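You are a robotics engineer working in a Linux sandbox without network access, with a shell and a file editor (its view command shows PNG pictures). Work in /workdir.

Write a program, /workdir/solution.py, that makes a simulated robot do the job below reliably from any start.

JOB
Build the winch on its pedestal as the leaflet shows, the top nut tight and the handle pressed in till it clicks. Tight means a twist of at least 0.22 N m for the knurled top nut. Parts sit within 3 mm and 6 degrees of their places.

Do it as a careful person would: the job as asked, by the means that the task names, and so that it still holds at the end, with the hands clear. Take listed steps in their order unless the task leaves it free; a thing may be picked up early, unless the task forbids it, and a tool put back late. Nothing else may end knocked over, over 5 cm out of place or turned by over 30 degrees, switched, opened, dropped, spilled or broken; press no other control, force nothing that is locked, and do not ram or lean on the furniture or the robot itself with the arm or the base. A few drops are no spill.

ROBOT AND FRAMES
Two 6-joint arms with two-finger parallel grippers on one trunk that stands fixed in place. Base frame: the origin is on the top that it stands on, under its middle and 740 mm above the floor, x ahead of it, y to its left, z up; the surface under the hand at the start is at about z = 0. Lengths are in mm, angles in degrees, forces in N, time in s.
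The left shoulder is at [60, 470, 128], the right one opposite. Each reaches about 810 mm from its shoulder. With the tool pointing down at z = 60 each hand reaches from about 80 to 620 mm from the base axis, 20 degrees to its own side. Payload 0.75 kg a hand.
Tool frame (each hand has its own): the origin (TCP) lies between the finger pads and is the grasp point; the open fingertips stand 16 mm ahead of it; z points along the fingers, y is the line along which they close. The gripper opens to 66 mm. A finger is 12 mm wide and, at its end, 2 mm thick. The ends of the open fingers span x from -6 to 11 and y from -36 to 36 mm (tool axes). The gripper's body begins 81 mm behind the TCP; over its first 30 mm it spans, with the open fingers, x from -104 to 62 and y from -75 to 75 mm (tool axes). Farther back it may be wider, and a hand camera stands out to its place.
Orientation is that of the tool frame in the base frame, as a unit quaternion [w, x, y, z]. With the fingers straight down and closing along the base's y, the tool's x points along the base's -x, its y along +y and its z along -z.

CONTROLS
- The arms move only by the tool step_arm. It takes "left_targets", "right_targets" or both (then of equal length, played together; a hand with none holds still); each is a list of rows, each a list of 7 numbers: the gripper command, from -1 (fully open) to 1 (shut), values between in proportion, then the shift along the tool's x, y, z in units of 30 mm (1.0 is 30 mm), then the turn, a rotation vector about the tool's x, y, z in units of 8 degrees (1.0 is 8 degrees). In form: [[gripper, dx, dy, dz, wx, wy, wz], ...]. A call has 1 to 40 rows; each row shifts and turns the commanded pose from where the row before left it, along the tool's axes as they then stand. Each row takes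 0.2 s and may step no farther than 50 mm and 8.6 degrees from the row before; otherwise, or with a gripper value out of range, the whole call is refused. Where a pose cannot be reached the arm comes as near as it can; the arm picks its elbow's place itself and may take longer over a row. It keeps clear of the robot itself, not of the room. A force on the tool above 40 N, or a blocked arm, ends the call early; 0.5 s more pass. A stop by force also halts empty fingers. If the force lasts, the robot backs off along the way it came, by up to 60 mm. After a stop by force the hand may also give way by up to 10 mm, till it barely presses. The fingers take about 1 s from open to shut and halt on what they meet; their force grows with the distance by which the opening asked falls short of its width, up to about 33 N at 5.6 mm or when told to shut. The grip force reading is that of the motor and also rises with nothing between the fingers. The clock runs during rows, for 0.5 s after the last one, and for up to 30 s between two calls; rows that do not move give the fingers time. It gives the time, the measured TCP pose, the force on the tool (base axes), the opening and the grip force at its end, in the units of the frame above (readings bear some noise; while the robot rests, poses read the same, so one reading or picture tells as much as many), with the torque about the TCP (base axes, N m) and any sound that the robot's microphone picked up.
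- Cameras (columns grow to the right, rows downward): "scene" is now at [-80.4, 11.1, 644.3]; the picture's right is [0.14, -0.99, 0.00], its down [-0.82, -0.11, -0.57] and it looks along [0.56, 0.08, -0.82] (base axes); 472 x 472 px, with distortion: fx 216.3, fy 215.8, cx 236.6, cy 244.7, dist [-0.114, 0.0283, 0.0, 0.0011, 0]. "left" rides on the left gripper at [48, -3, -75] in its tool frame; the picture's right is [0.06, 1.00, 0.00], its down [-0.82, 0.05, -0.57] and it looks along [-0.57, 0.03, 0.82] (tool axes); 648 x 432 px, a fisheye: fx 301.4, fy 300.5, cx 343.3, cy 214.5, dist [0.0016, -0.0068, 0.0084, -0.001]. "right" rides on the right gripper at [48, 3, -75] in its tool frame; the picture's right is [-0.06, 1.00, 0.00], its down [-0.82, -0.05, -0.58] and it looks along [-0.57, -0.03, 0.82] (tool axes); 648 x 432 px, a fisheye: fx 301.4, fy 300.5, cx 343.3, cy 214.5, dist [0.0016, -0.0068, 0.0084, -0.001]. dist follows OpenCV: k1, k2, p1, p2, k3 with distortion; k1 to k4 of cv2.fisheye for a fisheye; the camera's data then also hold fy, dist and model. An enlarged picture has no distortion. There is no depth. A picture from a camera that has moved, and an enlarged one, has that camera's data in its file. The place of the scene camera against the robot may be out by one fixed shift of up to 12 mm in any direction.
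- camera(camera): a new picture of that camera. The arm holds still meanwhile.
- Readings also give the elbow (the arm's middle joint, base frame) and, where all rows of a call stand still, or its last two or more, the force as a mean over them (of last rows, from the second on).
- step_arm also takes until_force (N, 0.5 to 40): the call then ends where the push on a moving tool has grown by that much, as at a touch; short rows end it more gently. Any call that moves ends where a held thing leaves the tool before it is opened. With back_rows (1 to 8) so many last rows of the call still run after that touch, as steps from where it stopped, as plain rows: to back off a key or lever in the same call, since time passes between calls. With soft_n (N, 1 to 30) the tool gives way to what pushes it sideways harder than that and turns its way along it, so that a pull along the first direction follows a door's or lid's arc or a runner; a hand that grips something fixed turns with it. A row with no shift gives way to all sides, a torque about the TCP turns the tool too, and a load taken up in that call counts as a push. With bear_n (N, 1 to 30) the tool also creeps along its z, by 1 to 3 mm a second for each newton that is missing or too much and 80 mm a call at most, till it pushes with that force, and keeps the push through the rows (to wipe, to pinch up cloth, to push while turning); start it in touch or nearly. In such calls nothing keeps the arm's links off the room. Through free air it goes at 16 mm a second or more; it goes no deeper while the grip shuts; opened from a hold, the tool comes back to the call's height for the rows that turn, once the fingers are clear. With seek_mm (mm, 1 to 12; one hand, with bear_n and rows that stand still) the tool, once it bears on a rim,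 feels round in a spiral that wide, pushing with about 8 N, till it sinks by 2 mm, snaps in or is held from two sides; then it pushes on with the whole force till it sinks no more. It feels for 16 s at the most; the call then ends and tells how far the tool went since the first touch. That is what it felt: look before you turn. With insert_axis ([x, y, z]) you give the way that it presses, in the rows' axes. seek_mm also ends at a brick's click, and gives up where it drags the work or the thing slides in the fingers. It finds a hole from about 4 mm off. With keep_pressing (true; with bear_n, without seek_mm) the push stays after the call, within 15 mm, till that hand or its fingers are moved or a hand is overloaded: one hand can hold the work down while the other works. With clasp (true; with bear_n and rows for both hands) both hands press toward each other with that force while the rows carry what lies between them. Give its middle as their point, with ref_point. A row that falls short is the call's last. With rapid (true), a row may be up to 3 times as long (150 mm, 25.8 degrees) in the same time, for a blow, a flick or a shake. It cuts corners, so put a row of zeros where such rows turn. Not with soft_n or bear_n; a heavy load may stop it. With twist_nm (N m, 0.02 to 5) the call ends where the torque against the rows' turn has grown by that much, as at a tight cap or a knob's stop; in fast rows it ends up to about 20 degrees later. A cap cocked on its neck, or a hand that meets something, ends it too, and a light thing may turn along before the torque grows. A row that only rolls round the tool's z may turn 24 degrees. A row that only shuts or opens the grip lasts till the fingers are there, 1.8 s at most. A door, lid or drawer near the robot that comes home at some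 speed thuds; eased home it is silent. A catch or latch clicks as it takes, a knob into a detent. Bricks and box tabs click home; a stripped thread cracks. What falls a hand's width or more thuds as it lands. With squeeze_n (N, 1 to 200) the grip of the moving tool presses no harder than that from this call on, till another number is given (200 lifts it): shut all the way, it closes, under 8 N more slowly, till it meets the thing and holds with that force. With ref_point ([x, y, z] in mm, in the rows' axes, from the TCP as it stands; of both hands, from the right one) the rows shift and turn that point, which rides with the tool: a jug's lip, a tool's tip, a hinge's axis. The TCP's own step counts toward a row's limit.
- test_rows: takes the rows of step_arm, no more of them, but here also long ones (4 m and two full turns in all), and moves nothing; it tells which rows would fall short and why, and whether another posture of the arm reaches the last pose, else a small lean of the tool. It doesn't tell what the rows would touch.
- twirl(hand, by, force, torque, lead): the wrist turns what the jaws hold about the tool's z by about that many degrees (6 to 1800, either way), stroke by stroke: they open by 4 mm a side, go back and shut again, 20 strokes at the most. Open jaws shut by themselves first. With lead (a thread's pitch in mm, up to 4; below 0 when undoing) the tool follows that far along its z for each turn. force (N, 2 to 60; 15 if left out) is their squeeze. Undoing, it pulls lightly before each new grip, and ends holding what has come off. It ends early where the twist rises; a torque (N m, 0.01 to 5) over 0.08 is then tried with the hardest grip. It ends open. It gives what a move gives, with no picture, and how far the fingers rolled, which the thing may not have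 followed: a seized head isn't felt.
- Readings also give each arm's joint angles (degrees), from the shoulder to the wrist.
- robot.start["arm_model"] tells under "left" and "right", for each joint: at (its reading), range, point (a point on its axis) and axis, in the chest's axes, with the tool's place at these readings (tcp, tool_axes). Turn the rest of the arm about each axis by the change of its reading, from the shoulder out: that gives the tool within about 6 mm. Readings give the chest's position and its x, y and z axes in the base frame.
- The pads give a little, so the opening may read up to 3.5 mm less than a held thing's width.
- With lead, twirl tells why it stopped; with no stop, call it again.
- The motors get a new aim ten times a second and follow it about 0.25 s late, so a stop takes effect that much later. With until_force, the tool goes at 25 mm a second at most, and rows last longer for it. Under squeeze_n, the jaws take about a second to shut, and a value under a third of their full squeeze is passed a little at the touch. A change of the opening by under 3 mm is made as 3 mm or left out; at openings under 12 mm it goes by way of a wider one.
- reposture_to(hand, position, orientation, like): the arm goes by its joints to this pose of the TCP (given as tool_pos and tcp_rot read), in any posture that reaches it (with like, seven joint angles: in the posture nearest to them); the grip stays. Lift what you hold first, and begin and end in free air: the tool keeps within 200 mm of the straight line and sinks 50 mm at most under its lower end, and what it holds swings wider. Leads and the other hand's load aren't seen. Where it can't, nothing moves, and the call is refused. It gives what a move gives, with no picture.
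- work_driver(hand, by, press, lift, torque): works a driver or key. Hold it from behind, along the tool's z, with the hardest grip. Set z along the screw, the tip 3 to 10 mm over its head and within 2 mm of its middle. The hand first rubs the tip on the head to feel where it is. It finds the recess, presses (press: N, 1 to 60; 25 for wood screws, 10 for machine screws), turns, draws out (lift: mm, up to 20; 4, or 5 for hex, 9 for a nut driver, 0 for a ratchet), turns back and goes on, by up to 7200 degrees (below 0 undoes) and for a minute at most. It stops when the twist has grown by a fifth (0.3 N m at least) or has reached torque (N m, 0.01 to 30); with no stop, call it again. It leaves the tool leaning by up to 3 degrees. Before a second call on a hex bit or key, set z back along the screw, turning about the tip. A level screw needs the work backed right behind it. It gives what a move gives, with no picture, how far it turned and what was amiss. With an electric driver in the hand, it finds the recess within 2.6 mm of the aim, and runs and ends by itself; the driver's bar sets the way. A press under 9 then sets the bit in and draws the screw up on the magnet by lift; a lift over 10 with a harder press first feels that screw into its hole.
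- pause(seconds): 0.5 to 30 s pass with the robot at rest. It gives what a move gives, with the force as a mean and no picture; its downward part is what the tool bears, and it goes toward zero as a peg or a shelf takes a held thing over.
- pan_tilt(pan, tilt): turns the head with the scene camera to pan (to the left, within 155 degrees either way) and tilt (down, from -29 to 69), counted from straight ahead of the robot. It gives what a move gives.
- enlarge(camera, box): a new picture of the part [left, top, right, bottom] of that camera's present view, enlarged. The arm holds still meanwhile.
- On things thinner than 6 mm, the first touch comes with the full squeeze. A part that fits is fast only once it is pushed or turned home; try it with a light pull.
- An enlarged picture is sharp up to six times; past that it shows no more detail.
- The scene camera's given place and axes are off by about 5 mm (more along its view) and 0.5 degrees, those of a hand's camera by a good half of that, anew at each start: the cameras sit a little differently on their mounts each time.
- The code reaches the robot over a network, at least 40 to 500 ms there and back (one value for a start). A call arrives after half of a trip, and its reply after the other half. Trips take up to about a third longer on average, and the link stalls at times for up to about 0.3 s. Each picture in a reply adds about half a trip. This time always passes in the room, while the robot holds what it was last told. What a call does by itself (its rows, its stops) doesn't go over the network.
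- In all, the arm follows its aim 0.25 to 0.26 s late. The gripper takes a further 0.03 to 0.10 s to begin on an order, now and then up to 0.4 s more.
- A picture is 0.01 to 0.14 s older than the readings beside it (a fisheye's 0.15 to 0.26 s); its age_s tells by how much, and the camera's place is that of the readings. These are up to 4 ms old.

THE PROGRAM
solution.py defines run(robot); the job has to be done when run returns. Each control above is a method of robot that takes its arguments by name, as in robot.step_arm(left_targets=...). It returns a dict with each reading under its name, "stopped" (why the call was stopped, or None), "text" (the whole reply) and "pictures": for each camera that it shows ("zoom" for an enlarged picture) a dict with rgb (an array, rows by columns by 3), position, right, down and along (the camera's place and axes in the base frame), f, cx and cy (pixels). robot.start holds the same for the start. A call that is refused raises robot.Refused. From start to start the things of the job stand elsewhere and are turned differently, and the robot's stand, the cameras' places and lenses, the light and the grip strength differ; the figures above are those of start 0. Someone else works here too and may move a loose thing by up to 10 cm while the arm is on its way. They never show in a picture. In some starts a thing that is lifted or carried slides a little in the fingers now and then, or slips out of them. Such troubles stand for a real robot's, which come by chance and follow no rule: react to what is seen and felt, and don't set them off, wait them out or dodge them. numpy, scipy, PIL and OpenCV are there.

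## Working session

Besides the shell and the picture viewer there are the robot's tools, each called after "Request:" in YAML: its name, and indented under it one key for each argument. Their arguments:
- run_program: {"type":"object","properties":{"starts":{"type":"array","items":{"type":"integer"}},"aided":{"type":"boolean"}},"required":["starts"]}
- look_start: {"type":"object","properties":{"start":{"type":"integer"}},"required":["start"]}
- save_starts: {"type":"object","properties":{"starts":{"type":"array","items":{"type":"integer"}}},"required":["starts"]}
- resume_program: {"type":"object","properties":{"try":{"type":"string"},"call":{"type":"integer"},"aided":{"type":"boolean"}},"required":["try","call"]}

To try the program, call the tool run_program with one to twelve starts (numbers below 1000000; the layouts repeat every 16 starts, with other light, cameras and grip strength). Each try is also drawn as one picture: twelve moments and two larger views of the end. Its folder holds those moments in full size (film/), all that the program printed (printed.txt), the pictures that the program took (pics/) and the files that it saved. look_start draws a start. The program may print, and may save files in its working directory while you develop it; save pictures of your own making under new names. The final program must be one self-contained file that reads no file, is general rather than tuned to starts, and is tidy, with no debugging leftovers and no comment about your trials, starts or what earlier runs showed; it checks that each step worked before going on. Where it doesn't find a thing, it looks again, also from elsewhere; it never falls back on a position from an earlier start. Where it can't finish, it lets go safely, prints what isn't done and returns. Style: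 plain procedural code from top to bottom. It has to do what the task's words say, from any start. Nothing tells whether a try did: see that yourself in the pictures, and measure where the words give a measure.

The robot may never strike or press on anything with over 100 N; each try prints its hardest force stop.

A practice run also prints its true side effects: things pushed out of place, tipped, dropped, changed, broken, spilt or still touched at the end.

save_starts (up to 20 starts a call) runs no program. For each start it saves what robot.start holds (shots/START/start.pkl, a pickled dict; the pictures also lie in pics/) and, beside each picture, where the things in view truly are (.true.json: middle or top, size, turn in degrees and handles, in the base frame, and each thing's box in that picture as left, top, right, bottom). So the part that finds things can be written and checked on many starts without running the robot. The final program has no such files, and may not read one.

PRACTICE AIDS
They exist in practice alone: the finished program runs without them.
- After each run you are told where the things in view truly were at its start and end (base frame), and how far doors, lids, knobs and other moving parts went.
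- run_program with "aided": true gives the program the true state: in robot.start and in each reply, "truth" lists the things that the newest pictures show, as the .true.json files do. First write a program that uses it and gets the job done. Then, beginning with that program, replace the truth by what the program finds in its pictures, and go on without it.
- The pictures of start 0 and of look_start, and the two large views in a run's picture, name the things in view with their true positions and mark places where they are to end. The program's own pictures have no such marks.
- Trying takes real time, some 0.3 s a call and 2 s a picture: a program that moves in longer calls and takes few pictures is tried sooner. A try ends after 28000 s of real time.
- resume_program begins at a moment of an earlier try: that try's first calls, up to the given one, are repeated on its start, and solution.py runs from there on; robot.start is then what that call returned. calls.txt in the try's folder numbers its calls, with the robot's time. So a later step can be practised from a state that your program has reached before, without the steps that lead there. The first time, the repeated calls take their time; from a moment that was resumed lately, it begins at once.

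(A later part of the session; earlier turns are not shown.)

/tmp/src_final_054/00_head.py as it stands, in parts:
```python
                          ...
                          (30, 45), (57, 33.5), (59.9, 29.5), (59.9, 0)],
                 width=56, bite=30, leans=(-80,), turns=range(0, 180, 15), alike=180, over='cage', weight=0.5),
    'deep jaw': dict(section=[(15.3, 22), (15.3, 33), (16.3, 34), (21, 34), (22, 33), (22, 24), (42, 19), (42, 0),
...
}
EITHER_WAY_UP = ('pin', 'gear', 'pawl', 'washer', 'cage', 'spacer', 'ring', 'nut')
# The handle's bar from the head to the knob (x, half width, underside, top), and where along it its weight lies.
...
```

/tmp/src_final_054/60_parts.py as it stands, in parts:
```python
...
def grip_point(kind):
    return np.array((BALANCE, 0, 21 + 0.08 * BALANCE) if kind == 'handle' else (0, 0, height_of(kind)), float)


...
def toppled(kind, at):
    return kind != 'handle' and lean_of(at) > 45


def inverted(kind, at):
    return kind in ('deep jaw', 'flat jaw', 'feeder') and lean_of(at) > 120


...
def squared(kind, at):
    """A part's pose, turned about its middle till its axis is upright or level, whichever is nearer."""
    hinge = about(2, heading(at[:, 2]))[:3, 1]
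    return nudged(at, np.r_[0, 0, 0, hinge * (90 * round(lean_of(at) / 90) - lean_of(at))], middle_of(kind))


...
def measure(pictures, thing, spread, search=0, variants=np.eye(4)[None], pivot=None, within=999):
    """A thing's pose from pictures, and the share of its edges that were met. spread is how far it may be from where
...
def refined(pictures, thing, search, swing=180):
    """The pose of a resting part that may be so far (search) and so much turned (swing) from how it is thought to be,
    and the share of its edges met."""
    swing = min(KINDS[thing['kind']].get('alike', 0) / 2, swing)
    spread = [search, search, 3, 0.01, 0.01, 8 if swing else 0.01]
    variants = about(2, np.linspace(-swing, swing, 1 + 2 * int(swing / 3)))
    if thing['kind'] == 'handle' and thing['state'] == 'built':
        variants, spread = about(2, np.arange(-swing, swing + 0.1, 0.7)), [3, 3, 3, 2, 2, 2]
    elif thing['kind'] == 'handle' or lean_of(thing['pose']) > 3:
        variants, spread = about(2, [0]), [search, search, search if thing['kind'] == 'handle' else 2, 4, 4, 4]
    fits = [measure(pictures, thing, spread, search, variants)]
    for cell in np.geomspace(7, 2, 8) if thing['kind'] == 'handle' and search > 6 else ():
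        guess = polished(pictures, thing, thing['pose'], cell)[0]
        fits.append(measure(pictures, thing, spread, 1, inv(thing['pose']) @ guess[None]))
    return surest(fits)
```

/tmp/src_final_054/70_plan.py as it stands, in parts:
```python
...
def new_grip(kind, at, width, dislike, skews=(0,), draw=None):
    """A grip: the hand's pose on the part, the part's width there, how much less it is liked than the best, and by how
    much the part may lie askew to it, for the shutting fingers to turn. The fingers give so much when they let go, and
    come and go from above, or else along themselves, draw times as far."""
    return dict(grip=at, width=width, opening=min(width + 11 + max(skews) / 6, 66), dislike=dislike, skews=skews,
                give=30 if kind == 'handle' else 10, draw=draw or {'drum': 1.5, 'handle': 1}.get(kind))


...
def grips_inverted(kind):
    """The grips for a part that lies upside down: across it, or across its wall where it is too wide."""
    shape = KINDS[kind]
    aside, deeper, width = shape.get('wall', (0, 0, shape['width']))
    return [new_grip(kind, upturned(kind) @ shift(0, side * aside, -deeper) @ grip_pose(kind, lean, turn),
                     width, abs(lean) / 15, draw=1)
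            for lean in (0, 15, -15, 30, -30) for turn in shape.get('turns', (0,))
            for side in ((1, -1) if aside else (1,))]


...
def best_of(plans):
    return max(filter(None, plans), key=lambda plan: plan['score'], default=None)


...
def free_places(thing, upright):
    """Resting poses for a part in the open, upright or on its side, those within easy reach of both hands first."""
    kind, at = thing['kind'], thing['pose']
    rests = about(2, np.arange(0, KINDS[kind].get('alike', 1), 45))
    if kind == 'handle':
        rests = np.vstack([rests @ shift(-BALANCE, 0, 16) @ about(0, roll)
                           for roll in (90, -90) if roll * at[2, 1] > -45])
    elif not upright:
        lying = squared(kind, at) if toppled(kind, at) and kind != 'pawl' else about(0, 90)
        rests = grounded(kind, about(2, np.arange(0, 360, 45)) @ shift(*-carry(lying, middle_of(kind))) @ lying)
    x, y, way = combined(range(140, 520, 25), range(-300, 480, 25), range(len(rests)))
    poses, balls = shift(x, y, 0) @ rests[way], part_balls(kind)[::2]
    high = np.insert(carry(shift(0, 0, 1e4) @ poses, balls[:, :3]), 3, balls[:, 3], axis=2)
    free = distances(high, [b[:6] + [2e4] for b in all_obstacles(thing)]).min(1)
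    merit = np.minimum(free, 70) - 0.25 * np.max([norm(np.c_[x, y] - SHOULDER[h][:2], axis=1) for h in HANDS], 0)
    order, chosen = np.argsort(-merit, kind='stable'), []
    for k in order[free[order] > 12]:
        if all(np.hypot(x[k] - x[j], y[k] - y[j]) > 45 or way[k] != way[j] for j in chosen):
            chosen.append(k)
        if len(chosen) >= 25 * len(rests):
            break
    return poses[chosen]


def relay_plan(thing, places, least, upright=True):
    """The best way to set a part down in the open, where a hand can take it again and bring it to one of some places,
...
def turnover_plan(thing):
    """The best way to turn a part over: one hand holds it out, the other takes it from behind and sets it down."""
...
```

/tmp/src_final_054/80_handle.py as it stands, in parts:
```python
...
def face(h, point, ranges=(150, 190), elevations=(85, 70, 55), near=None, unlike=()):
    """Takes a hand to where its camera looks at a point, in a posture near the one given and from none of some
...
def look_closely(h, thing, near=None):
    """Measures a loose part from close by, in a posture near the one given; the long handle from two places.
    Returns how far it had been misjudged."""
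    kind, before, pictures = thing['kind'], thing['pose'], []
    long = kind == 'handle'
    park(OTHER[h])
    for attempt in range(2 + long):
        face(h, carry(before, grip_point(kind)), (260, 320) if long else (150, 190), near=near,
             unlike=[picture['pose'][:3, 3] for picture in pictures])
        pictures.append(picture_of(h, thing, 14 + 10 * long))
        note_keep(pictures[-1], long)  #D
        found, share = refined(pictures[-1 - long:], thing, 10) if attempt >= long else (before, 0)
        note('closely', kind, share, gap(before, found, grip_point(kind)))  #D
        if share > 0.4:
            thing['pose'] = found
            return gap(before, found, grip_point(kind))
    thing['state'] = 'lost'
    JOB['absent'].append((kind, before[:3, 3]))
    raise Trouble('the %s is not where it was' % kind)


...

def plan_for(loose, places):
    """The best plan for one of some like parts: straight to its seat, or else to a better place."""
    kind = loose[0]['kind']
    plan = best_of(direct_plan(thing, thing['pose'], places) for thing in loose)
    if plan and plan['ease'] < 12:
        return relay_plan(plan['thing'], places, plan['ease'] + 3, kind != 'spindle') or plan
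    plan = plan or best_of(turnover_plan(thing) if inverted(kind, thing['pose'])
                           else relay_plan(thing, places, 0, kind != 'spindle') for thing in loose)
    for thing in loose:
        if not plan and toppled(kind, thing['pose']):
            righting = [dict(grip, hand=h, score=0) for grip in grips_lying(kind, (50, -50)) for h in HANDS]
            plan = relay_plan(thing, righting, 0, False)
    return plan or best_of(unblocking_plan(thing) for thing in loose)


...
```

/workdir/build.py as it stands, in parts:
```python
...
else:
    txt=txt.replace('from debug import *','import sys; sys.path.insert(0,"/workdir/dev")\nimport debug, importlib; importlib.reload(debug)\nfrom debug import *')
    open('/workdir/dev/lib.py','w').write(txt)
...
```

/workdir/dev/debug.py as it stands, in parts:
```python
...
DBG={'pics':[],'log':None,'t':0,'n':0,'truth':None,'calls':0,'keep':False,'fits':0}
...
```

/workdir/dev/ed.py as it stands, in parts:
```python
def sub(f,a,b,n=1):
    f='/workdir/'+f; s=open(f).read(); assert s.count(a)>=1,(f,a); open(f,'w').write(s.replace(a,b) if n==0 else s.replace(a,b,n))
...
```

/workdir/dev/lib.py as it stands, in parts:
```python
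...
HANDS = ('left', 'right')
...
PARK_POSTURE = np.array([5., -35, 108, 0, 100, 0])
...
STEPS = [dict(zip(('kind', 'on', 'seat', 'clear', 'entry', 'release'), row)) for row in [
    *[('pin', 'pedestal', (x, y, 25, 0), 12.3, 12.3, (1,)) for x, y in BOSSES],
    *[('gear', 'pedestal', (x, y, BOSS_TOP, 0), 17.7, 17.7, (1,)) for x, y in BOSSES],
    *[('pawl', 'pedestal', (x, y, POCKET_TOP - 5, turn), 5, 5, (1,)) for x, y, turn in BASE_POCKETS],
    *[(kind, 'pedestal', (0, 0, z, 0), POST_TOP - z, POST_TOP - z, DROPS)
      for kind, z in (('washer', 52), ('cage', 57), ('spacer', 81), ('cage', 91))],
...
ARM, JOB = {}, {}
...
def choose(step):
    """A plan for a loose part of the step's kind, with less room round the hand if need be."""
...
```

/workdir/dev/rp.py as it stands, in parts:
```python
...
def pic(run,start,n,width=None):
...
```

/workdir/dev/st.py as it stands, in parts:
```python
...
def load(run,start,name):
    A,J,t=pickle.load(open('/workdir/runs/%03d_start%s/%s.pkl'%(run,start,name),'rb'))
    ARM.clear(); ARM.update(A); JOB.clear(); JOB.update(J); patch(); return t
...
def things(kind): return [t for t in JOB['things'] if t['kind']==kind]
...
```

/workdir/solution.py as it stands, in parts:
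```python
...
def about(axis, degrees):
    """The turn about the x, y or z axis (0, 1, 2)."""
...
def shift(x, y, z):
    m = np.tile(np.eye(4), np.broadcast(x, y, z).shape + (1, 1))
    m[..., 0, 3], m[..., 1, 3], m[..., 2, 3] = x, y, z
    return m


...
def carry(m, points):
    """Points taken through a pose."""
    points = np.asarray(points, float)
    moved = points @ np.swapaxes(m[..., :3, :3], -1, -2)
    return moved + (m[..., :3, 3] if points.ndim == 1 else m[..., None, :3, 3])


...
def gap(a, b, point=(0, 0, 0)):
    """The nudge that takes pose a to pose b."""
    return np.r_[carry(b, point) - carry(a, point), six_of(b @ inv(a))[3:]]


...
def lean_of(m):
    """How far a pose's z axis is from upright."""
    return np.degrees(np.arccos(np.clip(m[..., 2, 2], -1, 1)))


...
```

```bash
cd /workdir; cat > /tmp/e2.py <<'EOF'
import sys
sys.path.insert(0,'/workdir/dev')
from ed import *
# (a) the drum's heading
sub('src/60_parts.py', """    for cell in np.geomspace(7, 2, 8) if thing['kind'] == 'handle' and search > 6 else ():""",
"""    for turn in range(30, 180, 30) if thing['kind'] == 'drum' and len(variants) > 30 else ():
        turned = dict(thing, pose=thing['pose'] @ about(2, turn))
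        found, share = measure(pictures, turned, spread, search, about(2, np.arange(-15, 16, 3)))
        fits.append((found, share - 0.02))
    for cell in np.geomspace(7, 2, 8) if thing['kind'] == 'handle' and search > 6 else ():""")
# (b) a drum on its head
sub('src/60_parts.py', "kind in ('deep jaw', 'flat jaw', 'feeder') and lean_of(at) > 120", "kind in ('drum', 'deep jaw', 'flat jaw', 'feeder') and lean_of(at) > 120")
sub('src/00_head.py', """                 width=56, bite=30, leans=(-80,), turns=range(0, 180, 15), alike=180, over='cage', weight=0.5),""",
"""                 width=56, bite=30, leans=(-80,), turns=range(0, 180, 15), alike=180, over='cage', weight=0.5,
                 wall=(56.2, 22, 8)),""")
sub('src/70_plan.py', """    aside, deeper, width = shape.get('wall', (0, 0, shape['width']))
""", """    aside, deeper, width = shape.get('wall', (0, 0, shape['width']))
    if kind == 'drum':
        return [new_grip(kind, about(2, turn) @ shift(-3, side * aside, deeper - 16), width, 0, draw=1)
                for turn in shape['turns'] for side in (1, -1)]
""")
sub('src/70_plan.py', """        lying = squared(kind, at) if toppled(kind, at) and kind != 'pawl' else about(0, 90)
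""", """        lying = squared(kind, at) if toppled(kind, at) and kind != 'pawl' else about(0, 90)
        lying = about(0, DRUM_ON_SIDE) if kind == 'drum' else lying
""")
sub('src/00_head.py', """EITHER_WAY_UP = ""","""DRUM_ON_SIDE = 109
EITHER_WAY_UP = """)
sub('src/80_handle.py', """    plan = plan or best_of(turnover_plan(thing) if inverted(kind, thing['pose'])
                           else relay_plan(thing, places, 0, kind != 'spindle') for thing in loose)
""", """    plan = plan or best_of(moving_plan(thing, places) for thing in loose)
""")
sub('src/80_handle.py', """def plan_for(loose, places):""", """def moving_plan(thing, places):
    \"\"\"The best plan to bring a part to a better place. Upside down, it is turned over; the drum is laid on its side.\"\"\"
    kind = thing['kind']
    if inverted(kind, thing['pose']):
        return relay_plan(thing, places, 0, False) if kind == 'drum' else turnover_plan(thing)
    return relay_plan(thing, places, 0, kind != 'spindle')


def plan_for(loose, places):""")
# (d) a part that cannot be looked at counts as lost
sub('src/80_handle.py', """        face(h, carry(before, grip_point(kind)), (260, 320) if long else (150, 190), near=near,
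             unlike=[picture['pose'][:3, 3] for picture in pictures])
""", """        try:
            face(h, carry(before, grip_point(kind)), (260, 320) if long else (150, 190), near=near,
                 unlike=[picture['pose'][:3, 3] for picture in pictures])
        except Trouble:
            break
""")
EOF
python /tmp/e2.py; python build.py; cp final_054.keep solution.py; cat > /tmp/t1.py <<'EOF'
exec(open('/workdir/dev/st.py').read()); exec(open('/workdir/dev/rp.py').read())
import time; DBG['draw']=False
def test(run,start,state,n):
    load(run,start,state); d=things('drum')[0]; p=pic(run,start,n); t=time.time()
    fits=[]; m0=lib.measure
    def m(*a,**k): fits.append(m0(*a,**k)); return fits[-1]
    lib.measure=m; f,s=refined([p],d,6,180); lib.measure=m0
    print(start,n,'chosen %.1f'%gap(d['pose'],f)[5],' '.join('%.0f:%.2f'%(gap(d['pose'],a)[5],b) for a,b in fits),'%.1fs'%(time.time()-t),flush=True)
test(56,224,'step11',177)
import re
for run,start in ((56,227),(56,230),(56,231),(53,72),(53,74),(53,76)):
    L=open('/workdir/runs/%03d_start%d/log.txt'%(run,start)).read()
    ns=[int(x)-1 for x in re.findall(r'p(\d+)\] inspect drum',L)]
    test(run,start,'step11',ns[0]); test(run,start,'step14',ns[-1])
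EOF
OMP_NUM_THREADS=1 python /tmp/t1.py 2>&1 | tail -14
```

```text
2760 lines
224 177 chosen 64.6 3:0.58 25:0.55 65:0.63 93:0.60 136:0.59 139:0.60 0.8s
227 204 chosen -0.2 -0:0.75 34:0.61 48:0.65 84:0.62 108:0.57 160:0.57 0.8s
227 263 chosen 14.1 -41:0.82 14:1.00 53:0.96 77:1.00 104:0.96 159:1.00 0.8s
230 177 chosen 0.0 0:0.65 35:0.60 56:0.65 89:0.60 135:0.55 152:0.51 0.9s
230 198 chosen 38.3 7:0.86 38:1.00 62:0.98 98:0.98 134:1.00 158:1.00 0.8s
231 151 chosen -0.4 -0:0.66 33:0.54 63:0.59 90:0.61 123:0.55 162:0.60 0.9s
231 151 chosen 27.0 27:0.93 21:0.93 75:0.91 96:0.93 126:0.92 165:0.92 0.7s
72 153 chosen -4.7 -5:0.74 23:0.58 74:0.49 97:0.51 104:0.53 157:0.63 0.9s
72 186 chosen -8.9 -9:0.82 21:0.82 51:0.82 84:0.82 123:0.82 141:0.82 0.8s
74 155 chosen -1.9 -2:0.62 41:0.39 57:0.38 86:0.48 111:0.41 156:0.48 0.8s
74 177 chosen -9.7 -10:1.00 32:1.00 62:1.00 92:1.00 122:1.00 152:1.00 0.7s
76 187 chosen -0.0 -0:0.79 27:0.73 56:0.71 90:0.67 134:0.63 145:0.63 0.9s
76 225 chosen -27.1 -27:0.98 15:1.00 45:0.98 77:0.98 109:0.98 135:0.98 0.8s
```

```bash
cd /workdir; cat > /tmp/t2.py <<'EOF'
exec(open('/workdir/dev/st.py').read())
import time
load(56,226,'trouble1153'); d=things('drum')[0]; d['state']='loose'; JOB['tried']=[]; JOB['feared']=[]
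for h in HANDS: ARM[h].update(q=PARK_POSTURE.copy(),aim=PARK_POSTURE.copy(),width=66)
print(d['pose'][:3,3],lean_of(d['pose']))
for xy in (d['pose'][:2,3].copy(),(250,250),(480,200),(200,-100)):
    d['pose'][:2,3]=xy; d['state']='loose'; t=time.time()
    try: p=choose(STEPS[10])
    except Trouble as e: print(xy,e,time.time()-t); continue
    r=p['relay']; hnd=r@p['grip']
    print(xy,p['hand'],'ease %.1f'%p['ease'],'relay',r[:3,3],'lean %.0f'%lean_of(r),'hand',hnd[:3,3],'closing',hnd[:3,1],'%.0fs'%(time.time()-t),flush=True)
EOF
OMP_NUM_THREADS=1 timeout 500 python /tmp/t2.py 2>&1 | tail
```

```text
[370.24  99.25  97.96] 179.99998143164993
[370.24  99.25] left ease 17.0 relay [290.   192.55  66.18] lean 109 hand [346.2  185.9   67.06] closing [ 1.  0. -0.] 3s
(250, 250) left ease 17.0 relay [290.   192.55  66.18] lean 109 hand [346.2  185.9   67.06] closing [ 1.  0. -0.] 3s
(480, 200) left ease 17.0 relay [290.   192.55  66.18] lean 109 hand [346.2  185.9   67.06] closing [ 1.  0. -0.] 3s
(200, -100) right ease 17.0 relay [209.91 144.91  66.18] lean 109 hand [254.36 109.88  67.06] closing [-0.71  0.71 -0.  ] 4s
```

```bash
cd /workdir; ls; diff -rq src /tmp/src_final_054; cmp solution.py final_054.keep && echo same; wc -l src/*.py
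```

```text
build.py
dev
final_054.keep
pics
runs
shots
solution.py
src
start0
t
v
Files src/00_head.py and /tmp/src_final_054/00_head.py differ
Files src/60_parts.py and /tmp/src_final_054/60_parts.py differ
Files src/70_plan.py and /tmp/src_final_054/70_plan.py differ
Files src/80_handle.py and /tmp/src_final_054/80_handle.py differ
same
   171 src/00_head.py
    78 src/10_geometry.py
   207 src/20_arm.py
   176 src/30_paths.py
   228 src/40_vision.py
   167 src/50_calibrate.py
    39 src/55_pedestal.py
   296 src/60_parts.py
   263 src/65_survey.py
   344 src/70_plan.py
   514 src/80_handle.py
   178 src/85_hunt.py
    89 src/90_run.py
  2750 total
```

```bash
cd /workdir; cat src/85_hunt.py; diff -r src /tmp/src_final_054
```

```text
# ---------------------------------------------------------------- finding a part that has fallen or been moved

def attitudes(kind):
    """Turns that cover all the ways in which a part may lie."""
    alike = KINDS[kind].get('alike')
    step, spins = (18, range(0, 360, 18)) if alike == 360 else (11.25, (0, 7.5, 15) if kind == 'gear' else (0,))
    return np.array([about(2, way) @ about(1, lean) @ about(2, spin)
                     for lean in np.arange(0, 91 if kind in EITHER_WAY_UP else 181, step)
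                     for way in np.linspace(0, 360, 1 + int(360 / step * np.sin(np.radians(lean))), endpoint=False)
                     for spin in spins])


def rough_poses(pictures, thing, point, cell):
    """The few poses of a part, in any attitude and up to 20 cells from a point, that match some pictures best."""
    kind = thing['kind']
    poses = shift(*point) @ attitudes(kind) @ shift(*-middle_of(kind))
    grid = cell * np.array(list(itertools.product(range(-20, 21), repeat=3)))
    slides = [pixels(picture, point + grid) - pixels(picture, point) for picture in pictures]
    scores, cells = np.zeros(len(poses)), {}
    for k, at in enumerate(poses):
        total = 0
        for index, picture in enumerate(pictures):
            seen, edges, weight = spread_edges(picture, thing, at, 3 * cell)
            match, shrink = match_map(picture, seen, edges, 30 * cell * picture['scale'])
            if index not in cells:
                cells[index] = np.clip(np.round(slides[index] / shrink).astype(int) + len(match) // 2, 0,
                                       len(match) - 1) @ (1, len(match))
            total = total + weight * match.ravel()[cells[index]]
        scores[k], poses[k] = total.max(), shift(*grid[total.argmax()]) @ at
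    scores *= np.interp(sunk(thing, poses), (2, 8), (1, 0.3))
    axes, best = poses[:, :3, (0 if KINDS[kind].get('alike') == 360 else 2):3], []
    for attempt in range(16 if kind == 'pawl' else 10):
        best.append(scores.argmax())
        scores[norm(axes - axes[best[-1]], axis=(1, 2)) < 0.3] = -9
    return poses[best]


def sunk(thing, at):
    """How deep the most of a part at this pose would be inside other things."""
    points = carry(at, part_balls(thing['kind'])[:, :3])
    return -np.median(distances(np.insert(points, 3, 0, axis=-1), known_blocks(thing)), axis=-1)


def landed(kind, at):
    """A part's pose, raised or lowered onto the top or the pedestal if it is near to either."""
    gaps = np.array(LEVELS) - carry(at, part_balls(kind)[:, :3])[:, 2].min()
    lower = gaps[abs(gaps).argmin()]
    return shift(0, 0, lower * (abs(lower) < 6)) @ at


def shows_step(pictures, at):
    """Whether the feeder's ring stands out over the root of its arm, as it does on its upper side alone."""
    arc = circle(22.7, 9, count=120)[np.r_[-5:5]]
    return any(np.median(nearest_edges(picture, *edge_pixels(picture, inv(picture['pose']) @ at, arc), 8)[1]) > 0.014
               for picture in pictures)


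def any_pose(pictures, thing, point):
    """The pose of a part that may lie anyhow round a point, from pictures from two sides, and the share of its edges
    met. Where it can be, the part is taken to lie squarely, and on the top or on the pedestal."""
    kind, middle = thing['kind'], middle_of(thing['kind'])
    cell, spin = max(size_of(kind) / 21, 0.6), 12 if 'alike' in KINDS[kind] else 0.01
    searches = [(point, cell)] + [(point + (0, 0, 30), 2)] * (kind in ('spindle', 'drum'))
    at = surest(polished(pictures, thing, at, fine) for centre, fine in searches
                for at in rough_poses(pictures, thing, centre, fine))[0]
    at, share = measure(pictures, dict(thing, pose=at), [6, 6, 6, 12, 12, spin], pivot=middle)
    square = landed(kind, squared(kind, at))
    tilt, turns = (3, (0,)) if abs(square[2, 2]) < 0.5 else (0.01, np.arange(-9, 10, 3) * (spin > 1))
    square, square_share = surest(measure(pictures, dict(thing, pose=square), [6, 6, 6, tilt, tilt, spin], search,
                                          about(2, turns), middle) for search in (3, 0))
    if square_share > share - 0.1:
        at, share = square, max(share, square_share)
    if kind == 'feeder' and abs(at[2, 2]) > 0.7:
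        at = at @ upturned(kind) if at[2, 2] < 0 else at
        at = at if shows_step(pictures, at) else at @ upturned(kind)
        at, share = measure(pictures, dict(thing, pose=at), [1, 1, 1, 0.01, 0.01, 3], pivot=middle)
    return landed(kind, at), share * (sunk(thing, at) < 5)


def traces_of(views, thing):
    """Points where some overviews show a blob of a part's colour that no known thing explains, the likeliest first."""
    kind, blocks = thing['kind'], known_blocks()
    colour, rest = PAINT[kind][0], min(radius_of(kind), height_of(kind) / 2)
    warm = pedestal_blocks() + furniture_blocks(('rack', 'stand')) if colour not in ('brass', 'yellow') else []
    points = np.stack(np.meshgrid(np.arange(-50, 750, 4.0), np.arange(-570, 700, 4.0),
                                  rest + np.array([0, 10, 20, 30, 45, 70, 100, 130, 160, POST_TOP])), -1).reshape(-1, 3)
    apart = distances(np.insert(points, 3, 0, axis=1), blocks)
    points = points[(apart > -3) & (apart < rest + 8)]
    points = np.resize(points, (len(points) // 1000 + 1, 1000, 3))
    blur = 0.55 * MAP_SCALE * np.sqrt(radius_of(kind) * size_of(kind))
    total, seen = 0, 0.5
    for view in views:
        free = np.float32(free_pixels(view, [b for b in blocks if b not in warm]))
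        anything = np.float32(0.7) * colour_map(view, 'not mat') * free_pixels(view, blocks)
        layers = np.dstack([np.maximum(colour_map(view, colour) * free, anything) / 255, free])
        near, around = (cv2.GaussianBlur(layers, (0, 0), sigma) for sigma in (blur, 2 * blur + 12))
        spots = pixels(view, points)
        weight = sample(near[..., 1], spots)
        total = total + weight * sample(near[..., 0] - around[..., 0] / (around[..., 1] + 0.05), spots)
        seen = seen + weight
    points = points.reshape(-1, 3)
    merit = (total / seen).ravel() * np.interp(norm(points[:, :2] - thing['pose'][:2, 3], axis=1), (60, 300), (1, 0.6))
    for name, place in JOB['absent']:
        merit[norm(points - place, axis=1) < 15 * (name == kind)] *= 0.3
    traces = []
    while merit.max() > 0.02 and len(traces) < 5:
        traces.append(points[merit.argmax()])
        merit[norm(points[:, :2] - traces[-1][:2], axis=1) < max(size_of(kind), 15)] = 0
    return traces


def pin_down(thing, point, least):
    """Looks closely from two sides for a part that may lie anyhow round a point. Tells whether it is there."""
    kind, size = thing['kind'], size_of(thing['kind'])
    h, pictures = 'left' if point[1] > 0 else 'right', []
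    around = np.vstack([circle(1.4 * size + 18, point[2] + z, point[:2], 12)[:, :3] for z in (-15, 15)])
    park(OTHER[h])
    for attempt in range(2):
        face(h, point, np.array((130, 170)) + 2 * size, unlike=[picture['pose'][:3, 3] for picture in pictures])
        pictures.append(snap(h, carry(inv(camera_pose(h, ARM[h]['q'])), around), 0))
        note_keep(pictures[-1], True)  #D
    at, share = any_pose(pictures, thing, point)
    note('pin down', kind, point, carry(at, middle_of(kind)), 'lean', lean_of(at), 'share', share)  #D
    twins = [other for other in JOB['things'] if other['kind'] == kind and other['state'] in ('loose', 'built')
             and norm(carry(other['pose'], middle_of(kind)) - carry(at, middle_of(kind))) < 6]
    if share < 0.4 or twins:
        JOB['absent'].append((kind, point))
    elif share > least:
        thing.update(pose=at, state='loose')
    return thing['state'] == 'loose'


def fell_in(thing):
    """Tells whether a part that was lost over the seat of the present step has come to rest on it."""
    step = STEPS[JOB['done']]
    if step['kind'] != thing['kind'] or is_done(step):
        return False
    last, seat = thing['pose'], seat_of(step)
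    if norm((last - seat)[:2, 3]) < 40 and last[2, 3] > seat[2, 3] - 5:
        h = 'left' if seat[1, 3] > 0 else 'right'
        park(OTHER[h])
        turn = heading((inv(seat) @ last)[:, 0]) * (step['kind'] != 'pawl')
        thing.update(pose=seat @ about(2, turn), state='built', step=step)
        if not inspect(h, thing, False):
            thing.update(pose=last, state='lost')
        elif thing['kind'] == 'handle':
            press_handle(OTHER[h], thing, thing['pose'])
    return thing['state'] == 'built'


def lost_things():
    return [thing for thing in JOB['things'] if thing['state'] == 'lost']


def fear_lost():
    """Whatever is lost may lie anywhere, also on top of the post."""
    size = max([size_of(thing['kind']) for thing in lost_things()], default=0)
    anywhere = [block(300, 0, 5, 1.7 * size, 0, 600, 800),
                block(*JOB['pedestal'][:2, 3], 15 + size / 2, POST_TOP + size)]
    JOB['feared'] = anywhere if size else []


def hunt():
    """Looks for the lost parts: round where they were last seen, on their seats, and then all over the top."""
    first = [thing['pose'][:2, 3] + aside for thing in lost_things()[:1] for aside in ((0, 0), (70, 70), (-70, -70))]
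    views = []
    for lookouts, least in [(first, 0.65)] + ROUNDS:
        views += tour(lookouts) if lost_things() else []
        for thing in lost_things():
            below = carry(thing['pose'], middle_of(thing['kind'])) - (0, 0, 0.4 * size_of(thing['kind']))
            for point in traces_of(views, thing) + [below] if thing['kind'] != 'handle' else ():
                with contextlib.suppress(Trouble):
                    if pin_down(thing, point, least - 0.12):
                        break
            if thing['state'] == 'lost':
                fell_in(thing)
        recognise(views, least)
        if views: note_views(views)  #D
diff -r src/00_head.py /tmp/src_final_054/00_head.py
83,84c83
<                  width=56, bite=30, leans=(-80,), turns=range(0, 180, 15), alike=180, over='cage', weight=0.5,
<                  wall=(56.2, 22, 8)),
---
>                  width=56, bite=30, leans=(-80,), turns=range(0, 180, 15), alike=180, over='cage', weight=0.5),
106d104
< DRUM_ON_SIDE = 109
diff -r src/60_parts.py /tmp/src_final_054/60_parts.py
33c33
<     return kind in ('drum', 'deep jaw', 'flat jaw', 'feeder') and lean_of(at) > 120
---
>     return kind in ('deep jaw', 'flat jaw', 'feeder') and lean_of(at) > 120
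289,292d288
<     for turn in range(30, 180, 30) if thing['kind'] == 'drum' and len(variants) > 30 else ():
<         turned = dict(thing, pose=thing['pose'] @ about(2, turn))
<         found, share = measure(pictures, turned, spread, search, about(2, np.arange(-15, 16, 3)))
<         fits.append((found, share - 0.02))
diff -r src/70_plan.py /tmp/src_final_054/70_plan.py
71,73d70
<     if kind == 'drum':
<         return [new_grip(kind, about(2, turn) @ shift(-3, side * aside, deeper - 16), width, 0, draw=1)
<                 for turn in shape['turns'] for side in (1, -1)]
243d239
<         lying = about(0, DRUM_ON_SIDE) if kind == 'drum' else lying
diff -r src/80_handle.py /tmp/src_final_054/80_handle.py
56,60c56,57
<         try:
<             face(h, carry(before, grip_point(kind)), (260, 320) if long else (150, 190), near=near,
<                  unlike=[picture['pose'][:3, 3] for picture in pictures])
<         except Trouble:
<             break
---
>         face(h, carry(before, grip_point(kind)), (260, 320) if long else (150, 190), near=near,
>              unlike=[picture['pose'][:3, 3] for picture in pictures])
422,429d418
< def moving_plan(thing, places):
<     """The best plan to bring a part to a better place. Upside down, it is turned over; the drum is laid on its side."""
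<     kind = thing['kind']
<     if inverted(kind, thing['pose']):
<         return relay_plan(thing, places, 0, False) if kind == 'drum' else turnover_plan(thing)
<     return relay_plan(thing, places, 0, kind != 'spindle')
< 
< 
436c425,426
<     plan = plan or best_of(moving_plan(thing, places) for thing in loose)
---
>     plan = plan or best_of(turnover_plan(thing) if inverted(kind, thing['pose'])
>                            else relay_plan(thing, places, 0, kind != 'spindle') for thing in loose)
```

```bash
cd /workdir; cat src/00_head.py; cat /tmp/pc.py
```

```text
"""Builds the self-tailing winch on its pedestal, part by part as the leaflet shows."""
import contextlib
import itertools
import re

import cv2
import numpy as np
from numpy.linalg import inv, norm
from scipy.optimize import least_squares
from scipy.spatial.distance import cdist
from scipy.spatial.transform import Rotation
from debug import *  #D

# ---------------------------------------------------------------- the robot
HANDS = ('left', 'right')
OTHER = {'left': 'right', 'right': 'left'}
SHOULDER = {'left': np.array([60., 470, 128]), 'right': np.array([60., -470, 128])}
TURN_SIGN = {'left': -1, 'right': 1}
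UPPER_ARM, FOREARM, HAND_LENGTH = (60, 0, 300), 300, 200
JOINT_RANGE = np.array([[-60, -100, 21, -150, 14, -174], [150, 68, 176, 150, 125, 174]])
PARK_POSTURE = np.array([5., -35, 108, 0, 100, 0])
MAST = [[-45, 0, 0, 0, 0, 72, 700], [0, 0, 0, 0, 0, 58, 130]]
HEAD_POSES = ((0, 58), (15, 52), (-15, 52))
JOINT_SETS = np.array(list(itertools.product((0, 1), repeat=6)))[1:]
FREE_AIR, MARGINS = 28, (4, 2.5, 1)
ESCAPE_STEPS = np.array([12 * np.array(step) / norm(step) for step in itertools.product((-1, 0, 1), (-1, 0, 1), (0, 1))
                         if any(step)])
# The joints sag: the links' weights (kg), each joint's softness, and its play (at rest, per degree of sag).
LINK_WEIGHTS = (0.24, 0.3, 0.67)
SOFTNESS = np.array([0, 0.137, 0.0865, 0.42, 0.324, 0])
PLAY = np.array([[0.26, 0.06, 0.27, 0.13, 0.12, 0.22], [0, 0.47, 0.3, 0.05, 0, 0]])
JITTER = np.array([0.08, 0.1, 0.12, 0.12, 0.15, 0.15])
# How far the six joint readings, the shoulder's place and the camera's seat may be out.
ERROR_SPREAD = np.array([3.] * 6 + [12, 12, 5] + [5] * 3 + [1.2] * 3)
MAP_SCALE, VIEW_REACH = 1.5, 330
WORK_AREA = [(-50, -570, 0), (780, -570, 0), (780, 700, 0), (-50, 700, 0)]
LOOKOUTS = np.array([(x, y) for y, way in ((470, 1), (200, -1), (-70, 1), (-340, -1)) for x in (140, 350, 560)[::way]])
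# The rounds of a search: from where the hands look, and the least merit of a find.
ROUNDS = [(LOOKOUTS, 0.6), (LOOKOUTS + (-70, 90), 0.55), (LOOKOUTS + (60, -90), 0.5)]
FAINTEST_EDGE = 0.004
SEARCH_PATTERN = [(0, 0)] * 2 + [(r * np.cos(a), r * np.sin(a)) for r, n in ((1.3, 6), (2.6, 10))
                                 for a in np.arange(n) * 2 * np.pi / n]

# The gripping face of a finger (x, z in the hand's frame), whose end is at z = 16.
PAD = np.array([(-1.9, 16), (8.1, 16), (13, 0), (-7.6, 0)])

# ---------------------------------------------------------------- the pedestal, from the foot of its post
POST_TOP, BOSS_TOP, POCKET_TOP = 183.1, 37.3, 38
LEVELS = (0, 20, 25)
BOSSES = ((0, 35), (0, -35))
BASE_POCKETS = ((29.9, 22.1, 141), (-29.9, -22.1, -39))
DRUM_POCKETS = ((0, 26, 180), (0, -26, 0))
# The room (radius, top) that the finished winch takes up.
WINCH = ((60, 62), (42, 158), (25, 190))

# ---------------------------------------------------------------- the parts, each from the middle of its foot
# section: the cut (radius, height) through a round part, over its top from the inside to the outside.
# width: across the fingers.  bite: how far the fingers reach down over the top.  leans: of the hand, camera side up.
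# turns: the hand's headings against the part.  alike: the turn after which the part looks the same (any, if left out).
# wall: a grip on the underside (how far off the axis, how much deeper, how wide).  over: the part that it is fitted to.
SMALL_LEANS = (35, 40, 30, -30, -40)
ALL_LEANS = (0, 10, -10, 20, -20, 30, -30, 40, -40, 45, -45, 50, -50, 60, -60, 70, -70)
RIGHTING_LEANS = (40, -40, 45, -45, 50, -50, 55, -55, 60, -60)
RING_LEANS = (40, 25, 10, 0, -15, -30, -40)
KINDS = {
    'pedestal': dict(section=[(0, 120), (8.39, 120), (8.39, 181.6), (9.65, POST_TOP), (13.73, POST_TOP), (14.95, 181.6),
                              (14.95, 50), (18, 50), (18, 25), (61.9, 25), (61.9, 20)],
                     alike=180),
    'pin': dict(section=[(0, 30), (3, 30), (4, 29), (4, 1)],
                width=8, bite=10, leans=SMALL_LEANS),
    'gear': dict(section=[(4.25, 0), (4.25, 12), (16, 12), (16, 0)],
                 width=31.5, bite=8, leans=SMALL_LEANS, turns=(11.25,), alike=22.5),
    'pawl': dict(section=[(0, 14), (8.5, 14), (8.5, 0)],
                 width=17, bite=6.5, leans=SMALL_LEANS, turns=(90, -90), alike=360),
    'washer': dict(section=[(15.25, 1), (15.25, 4), (16.25, 5), (24.45, 5), (24.95, 4.5), (24.95, 0.5)],
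                   width=50, bite=7, leans=(45,) + RING_LEANS),
    'cage': dict(section=[(15.35, 1), (15.35, 23), (16.35, 24), (20.5, 24), (21, 23.5), (21, 0.5)],
                 width=42, bite=13, leans=(45,) + RING_LEANS),
    'spacer': dict(section=[(15.3, 1), (15.3, 9), (16.3, 10), (19.95, 10), (20.45, 9.5), (20.45, 0.5)],
                   width=41, bite=7, leans=(45,) + RING_LEANS),
    'drum': dict(section=[(21.3, 31), (21.3, 89), (22.3, 90), (39, 90), (39, 86), (31, 83), (28, 79), (28, 48),
                          (30, 45), (57, 33.5), (59.9, 29.5), (59.9, 0)],
                 width=56, bite=30, leans=(-80,), turns=range(0, 180, 15), alike=180, over='cage', weight=0.5,
                 wall=(56.2, 22, 8)),
    'deep jaw': dict(section=[(15.3, 22), (15.3, 33), (16.3, 34), (21, 34), (22, 33), (22, 24), (42, 19), (42, 0),
                              (37, 0), (37, 18)],
                     width=44, bite=7.5, leans=RING_LEANS, wall=(39.2, 4.5, 5.7)),
    'ring': dict(section=[(22.3, 1), (22.3, 8), (23.3, 9), (26.95, 9), (27.45, 8.5), (27.45, 0.5)],
                 width=55, bite=6.5, leans=RING_LEANS),
    'flat jaw': dict(section=[(15.3, 1), (15.3, 14), (16.3, 15), (21, 15), (22, 14), (22, 6.3), (42, 4.5), (42, 2.5),
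                              (28, 0)],
                     width=44, bite=6.5, leans=RING_LEANS, wall=(27.9, 3.5, 28.2)),
    'feeder': dict(section=[(15.25, 1), (15.25, 8), (16.25, 9), (22.45, 9), (22.95, 8.5), (22.95, 0.5)],
                   width=46, bite=6.5, leans=RING_LEANS, turns=(0, 25, -25, 50, -50, 180, 155, -155, 130, -130),
                   alike=360),
    'nut': dict(section=[(15.3, 1), (15.3, 11), (16.3, 12), (24.45, 12), (25, 11.5), (25, 0.5)],
                width=50.5, bite=8, leans=(0, -8, -15, 15, -25, 25, -40)),
    'spindle': dict(section=[(0, 104), (8.6, 104), (8.6, 121), (9.6, 122), (11.95, 122), (12.45, 121.5), (12.45, 100),
                             (8, 100), (8, 1)],
                    width=25, bite=13, leans=(-20, -40, 0, 20, 40, 45, -50), over='nut', weight=0.2),
    'handle': dict(section=[(0, 30), (12, 30), (16, 26), (16, 14), (8.3, 14), (8.3, 1), (7, -0.4)],
                   width=19.5, bite=15, leans=(0, -12, 15, -25, 30, -40, 45, -55, 60), turns=(0, 180), alike=360,
                   over='spindle', weight=0.3),
    'knob': dict(section=[(0, 122), (9, 122), (16, 116), (13.3, 106), (15.5, 79), (14, 43)]),
}
DRUM_ON_SIDE = 109
EITHER_WAY_UP = ('pin', 'gear', 'pawl', 'washer', 'cage', 'spacer', 'ring', 'nut')
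# The handle's bar from the head to the knob (x, half width, underside, top), and where along it its weight lies.
BAR = np.array([(13, 11, 16, 28), (178, 8.5, 29, 41)])
KNOB, BALANCE, BAR_THICKNESS = 192, 128, 13
PAWL_TOP = [(-8, 1.55), (-6, 3.63), (-2.85, 3.63), (7.25, 1.47)]
PAWL_SIDE = [(-8.5, 1.7), (-6.2, 4), (-2.8, 4), (8.5, 1.6)]
POCKET_RIMS = ([(-10, 2.5), (-6.7, 5.5), (-2.6, 5.5), (10, 2.9)], [(-11.2, 3), (-7.2, 6.7), (-2.5, 6.7), (11.2, 3.8)])

# ---------------------------------------------------------------- how things look
# A colour is its tones less those of the mat round about, and how much they vary.
COLOURS = {
    'steel': ((0.2, 0.29, 0.02), (0.35, 0.11, 0.09)), 'white': ((0.3, 0.28, 0.02), (0.2, 0.1, 0.07)),
    'black': ((-0.2, 0.27, 0), (0.22, 0.1, 0.07)), 'brass': ((0, 0.5, 0.34), (0.35, 0.15, 0.12)),
    'yellow': ((0.1, 0.33, 0.39), (0.25, 0.13, 0.13)), 'blue': ((0, -0.04, -0.24), (0.3, 0.15, 0.1)),
    'red': ((-0.1, 1, 0.03), (0.4, 0.3, 0.15)), 'wood': ((0.2, 0.38, 0.17), (0.25, 0.1, 0.07)),
    'not mat': ((0, 0, 0), (0.4, 0.1, 0.1)),
}
# The colour of a part, and rings (radius, height) on which it shows from above.
PAINT = {
    'drum': ('steel', (31, 90), (52, 36)), 'deep jaw': ('black', (36, 21), (19, 34)), 'cage': ('black', (18, 24)),
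    'flat jaw': ('black', (36, 5), (19, 15)), 'ring': ('yellow', (25, 9)), 'nut': ('brass', (20, 12)),
    'gear': ('brass', (9, 12)), 'washer': ('white', (20, 5)), 'spacer': ('blue', (18, 10)),
    'feeder': ('steel', (19, 9)), 'pin': ('steel', (2, 30)), 'pawl': ('steel',), 'spindle': ('steel',),
}
# The holders and the leaflet as obstacles (see block), and how parts rest in the rack (y, z, roll).
FURNITURE = {
    'rack': [[0, -46, 0, 27, 69, 0, 19], [0, -152, 0, 27, 39, 0, 6], [0, -146, 0, 27, 3, 0, 12],
             [0, -169, 0, 27, 3, 0, 12], [0, 0, 0, 0, 0, 16, 40]],
    'stand': [[0, 0, 0, 0, 0, 21, 22], [0, 0, 0, 23, 23, 0, 4], [0, 85, 0, 12, 70, 0, 5], [0, 158, 0, 12, 9, 0, 34]],
    'leaflet': [[100 + z / 4, 0, 0, 100 - z / 4, 210, 0, z + 15] for z in range(0, 265, 20)],
}
IN_RACK = {'washer': [(-159, 12, 0), (-141, 11.5, -18), (-177, 11.5, 18)], 'spindle': [(0, 4, 0)]}
BIGGEST_FIRST = (['leaflet'], ['rack'], ['drum'], ['handle'], ['stand'], ['spindle', 'deep jaw', 'flat jaw'],
                 ['cage', 'ring', 'nut', 'gear', 'washer', 'spacer', 'feeder'], ['pawl', 'pin'])

# ---------------------------------------------------------------- the leaflet's steps
# The part, what carries it, its seat there (x, y, z, turn), and the heights over the seat at which it is clear of
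# the work, at which its close fit begins, and at which it may be let go.
DROPS, DRUM_TURN = (2, 10, 20, 35, 50), 90
STEPS = [dict(zip(('kind', 'on', 'seat', 'clear', 'entry', 'release'), row)) for row in [
    *[('pin', 'pedestal', (x, y, 25, 0), 12.3, 12.3, (1,)) for x, y in BOSSES],
    *[('gear', 'pedestal', (x, y, BOSS_TOP, 0), 17.7, 17.7, (1,)) for x, y in BOSSES],
    *[('pawl', 'pedestal', (x, y, POCKET_TOP - 5, turn), 5, 5, (1,)) for x, y, turn in BASE_POCKETS],
    *[(kind, 'pedestal', (0, 0, z, 0), POST_TOP - z, POST_TOP - z, DROPS)
      for kind, z in (('washer', 52), ('cage', 57), ('spacer', 81), ('cage', 91))],
    ('drum', 'pedestal', (0, 0, 27, DRUM_TURN), 156, 58, (1,)),
    *[('pawl', 'drum', (x, y, 94, turn), 5, 5, (1,)) for x, y, turn in DRUM_POCKETS],
    ('deep jaw', 'pedestal', (0, 0, 117, 0), 66, 45, DROPS[:2]),
    ('ring', 'pedestal', (0, 0, 141, 0), 42, 10, (2, 5)),
    ('flat jaw', 'pedestal', (0, 0, 151, 0), 32, 32, (1,)),
    ('feeder', 'pedestal', (0, 0, 166, 180), 17, 17, (1,)),
    ('nut', 'pedestal', (0, 0, 181, 0), 2, 2, (0,)),
    ('spindle', 'pedestal', (0, 0, 84, 0), 99, 99, (1,)),
    ('handle', 'pedestal', (0, 0, 192, -90), 14, 14, (2,)),
]]

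THREAD_LEAD, NUT_TIGHT, NUT_TWIST = 2, 175, 0.35

ARM, JOB = {}, {}


class Trouble(Exception):
    """A step did not work."""


exec(open('/workdir/dev/st.py').read())
rows=pickle.load(open('/tmp/pd.pkl','rb'))
def inside(kind):
    hidden_by(kind,np.zeros((1,3)),np.ones(3)*100)
    z,r=np.argwhere(KINDS[kind]['body']).T/10
    k=np.linspace(0,len(z)-1,300).astype(int); a=np.arange(300)*2.4
    return np.c_[r[k]*np.cos(a),r[k]*np.sin(a)/(2.1 if kind=='pawl' else 1),z[k]-1]
out={}
for d,state,n,kind,pt,mid,lean,share,dist in rows:
    if share<0.44 or kind in('feeder','spindle','drum','pin','pawl'): continue
    P=[pickle.load(open(d+'/pk/%03d.pkl'%(n-k),'rb')) for k in (1,2)]
    pts=inside(kind)-middle_of(kind); best=[]
    for way in range(0,360,20):
        x=carry(shift(*mid)@about(2,way)@about(1,lean),pts); v=[]
        for p in P:
            u=pixels(p,x); ok=uncovered(p,u)
            v.append(sample(np.float32(colour_map(p,PAINT[kind][0])),u[None])[0][ok].mean()/255 if ok.any() else 0)
        best.append(v)
    b=max(best,key=sum)
    out.setdefault((kind,dist<14),[]).append('%d(%d,%d)'%(share*100,b[0]*100,b[1]*100))
for k in sorted(out): print(k,' '.join(out[k][:16]))
```

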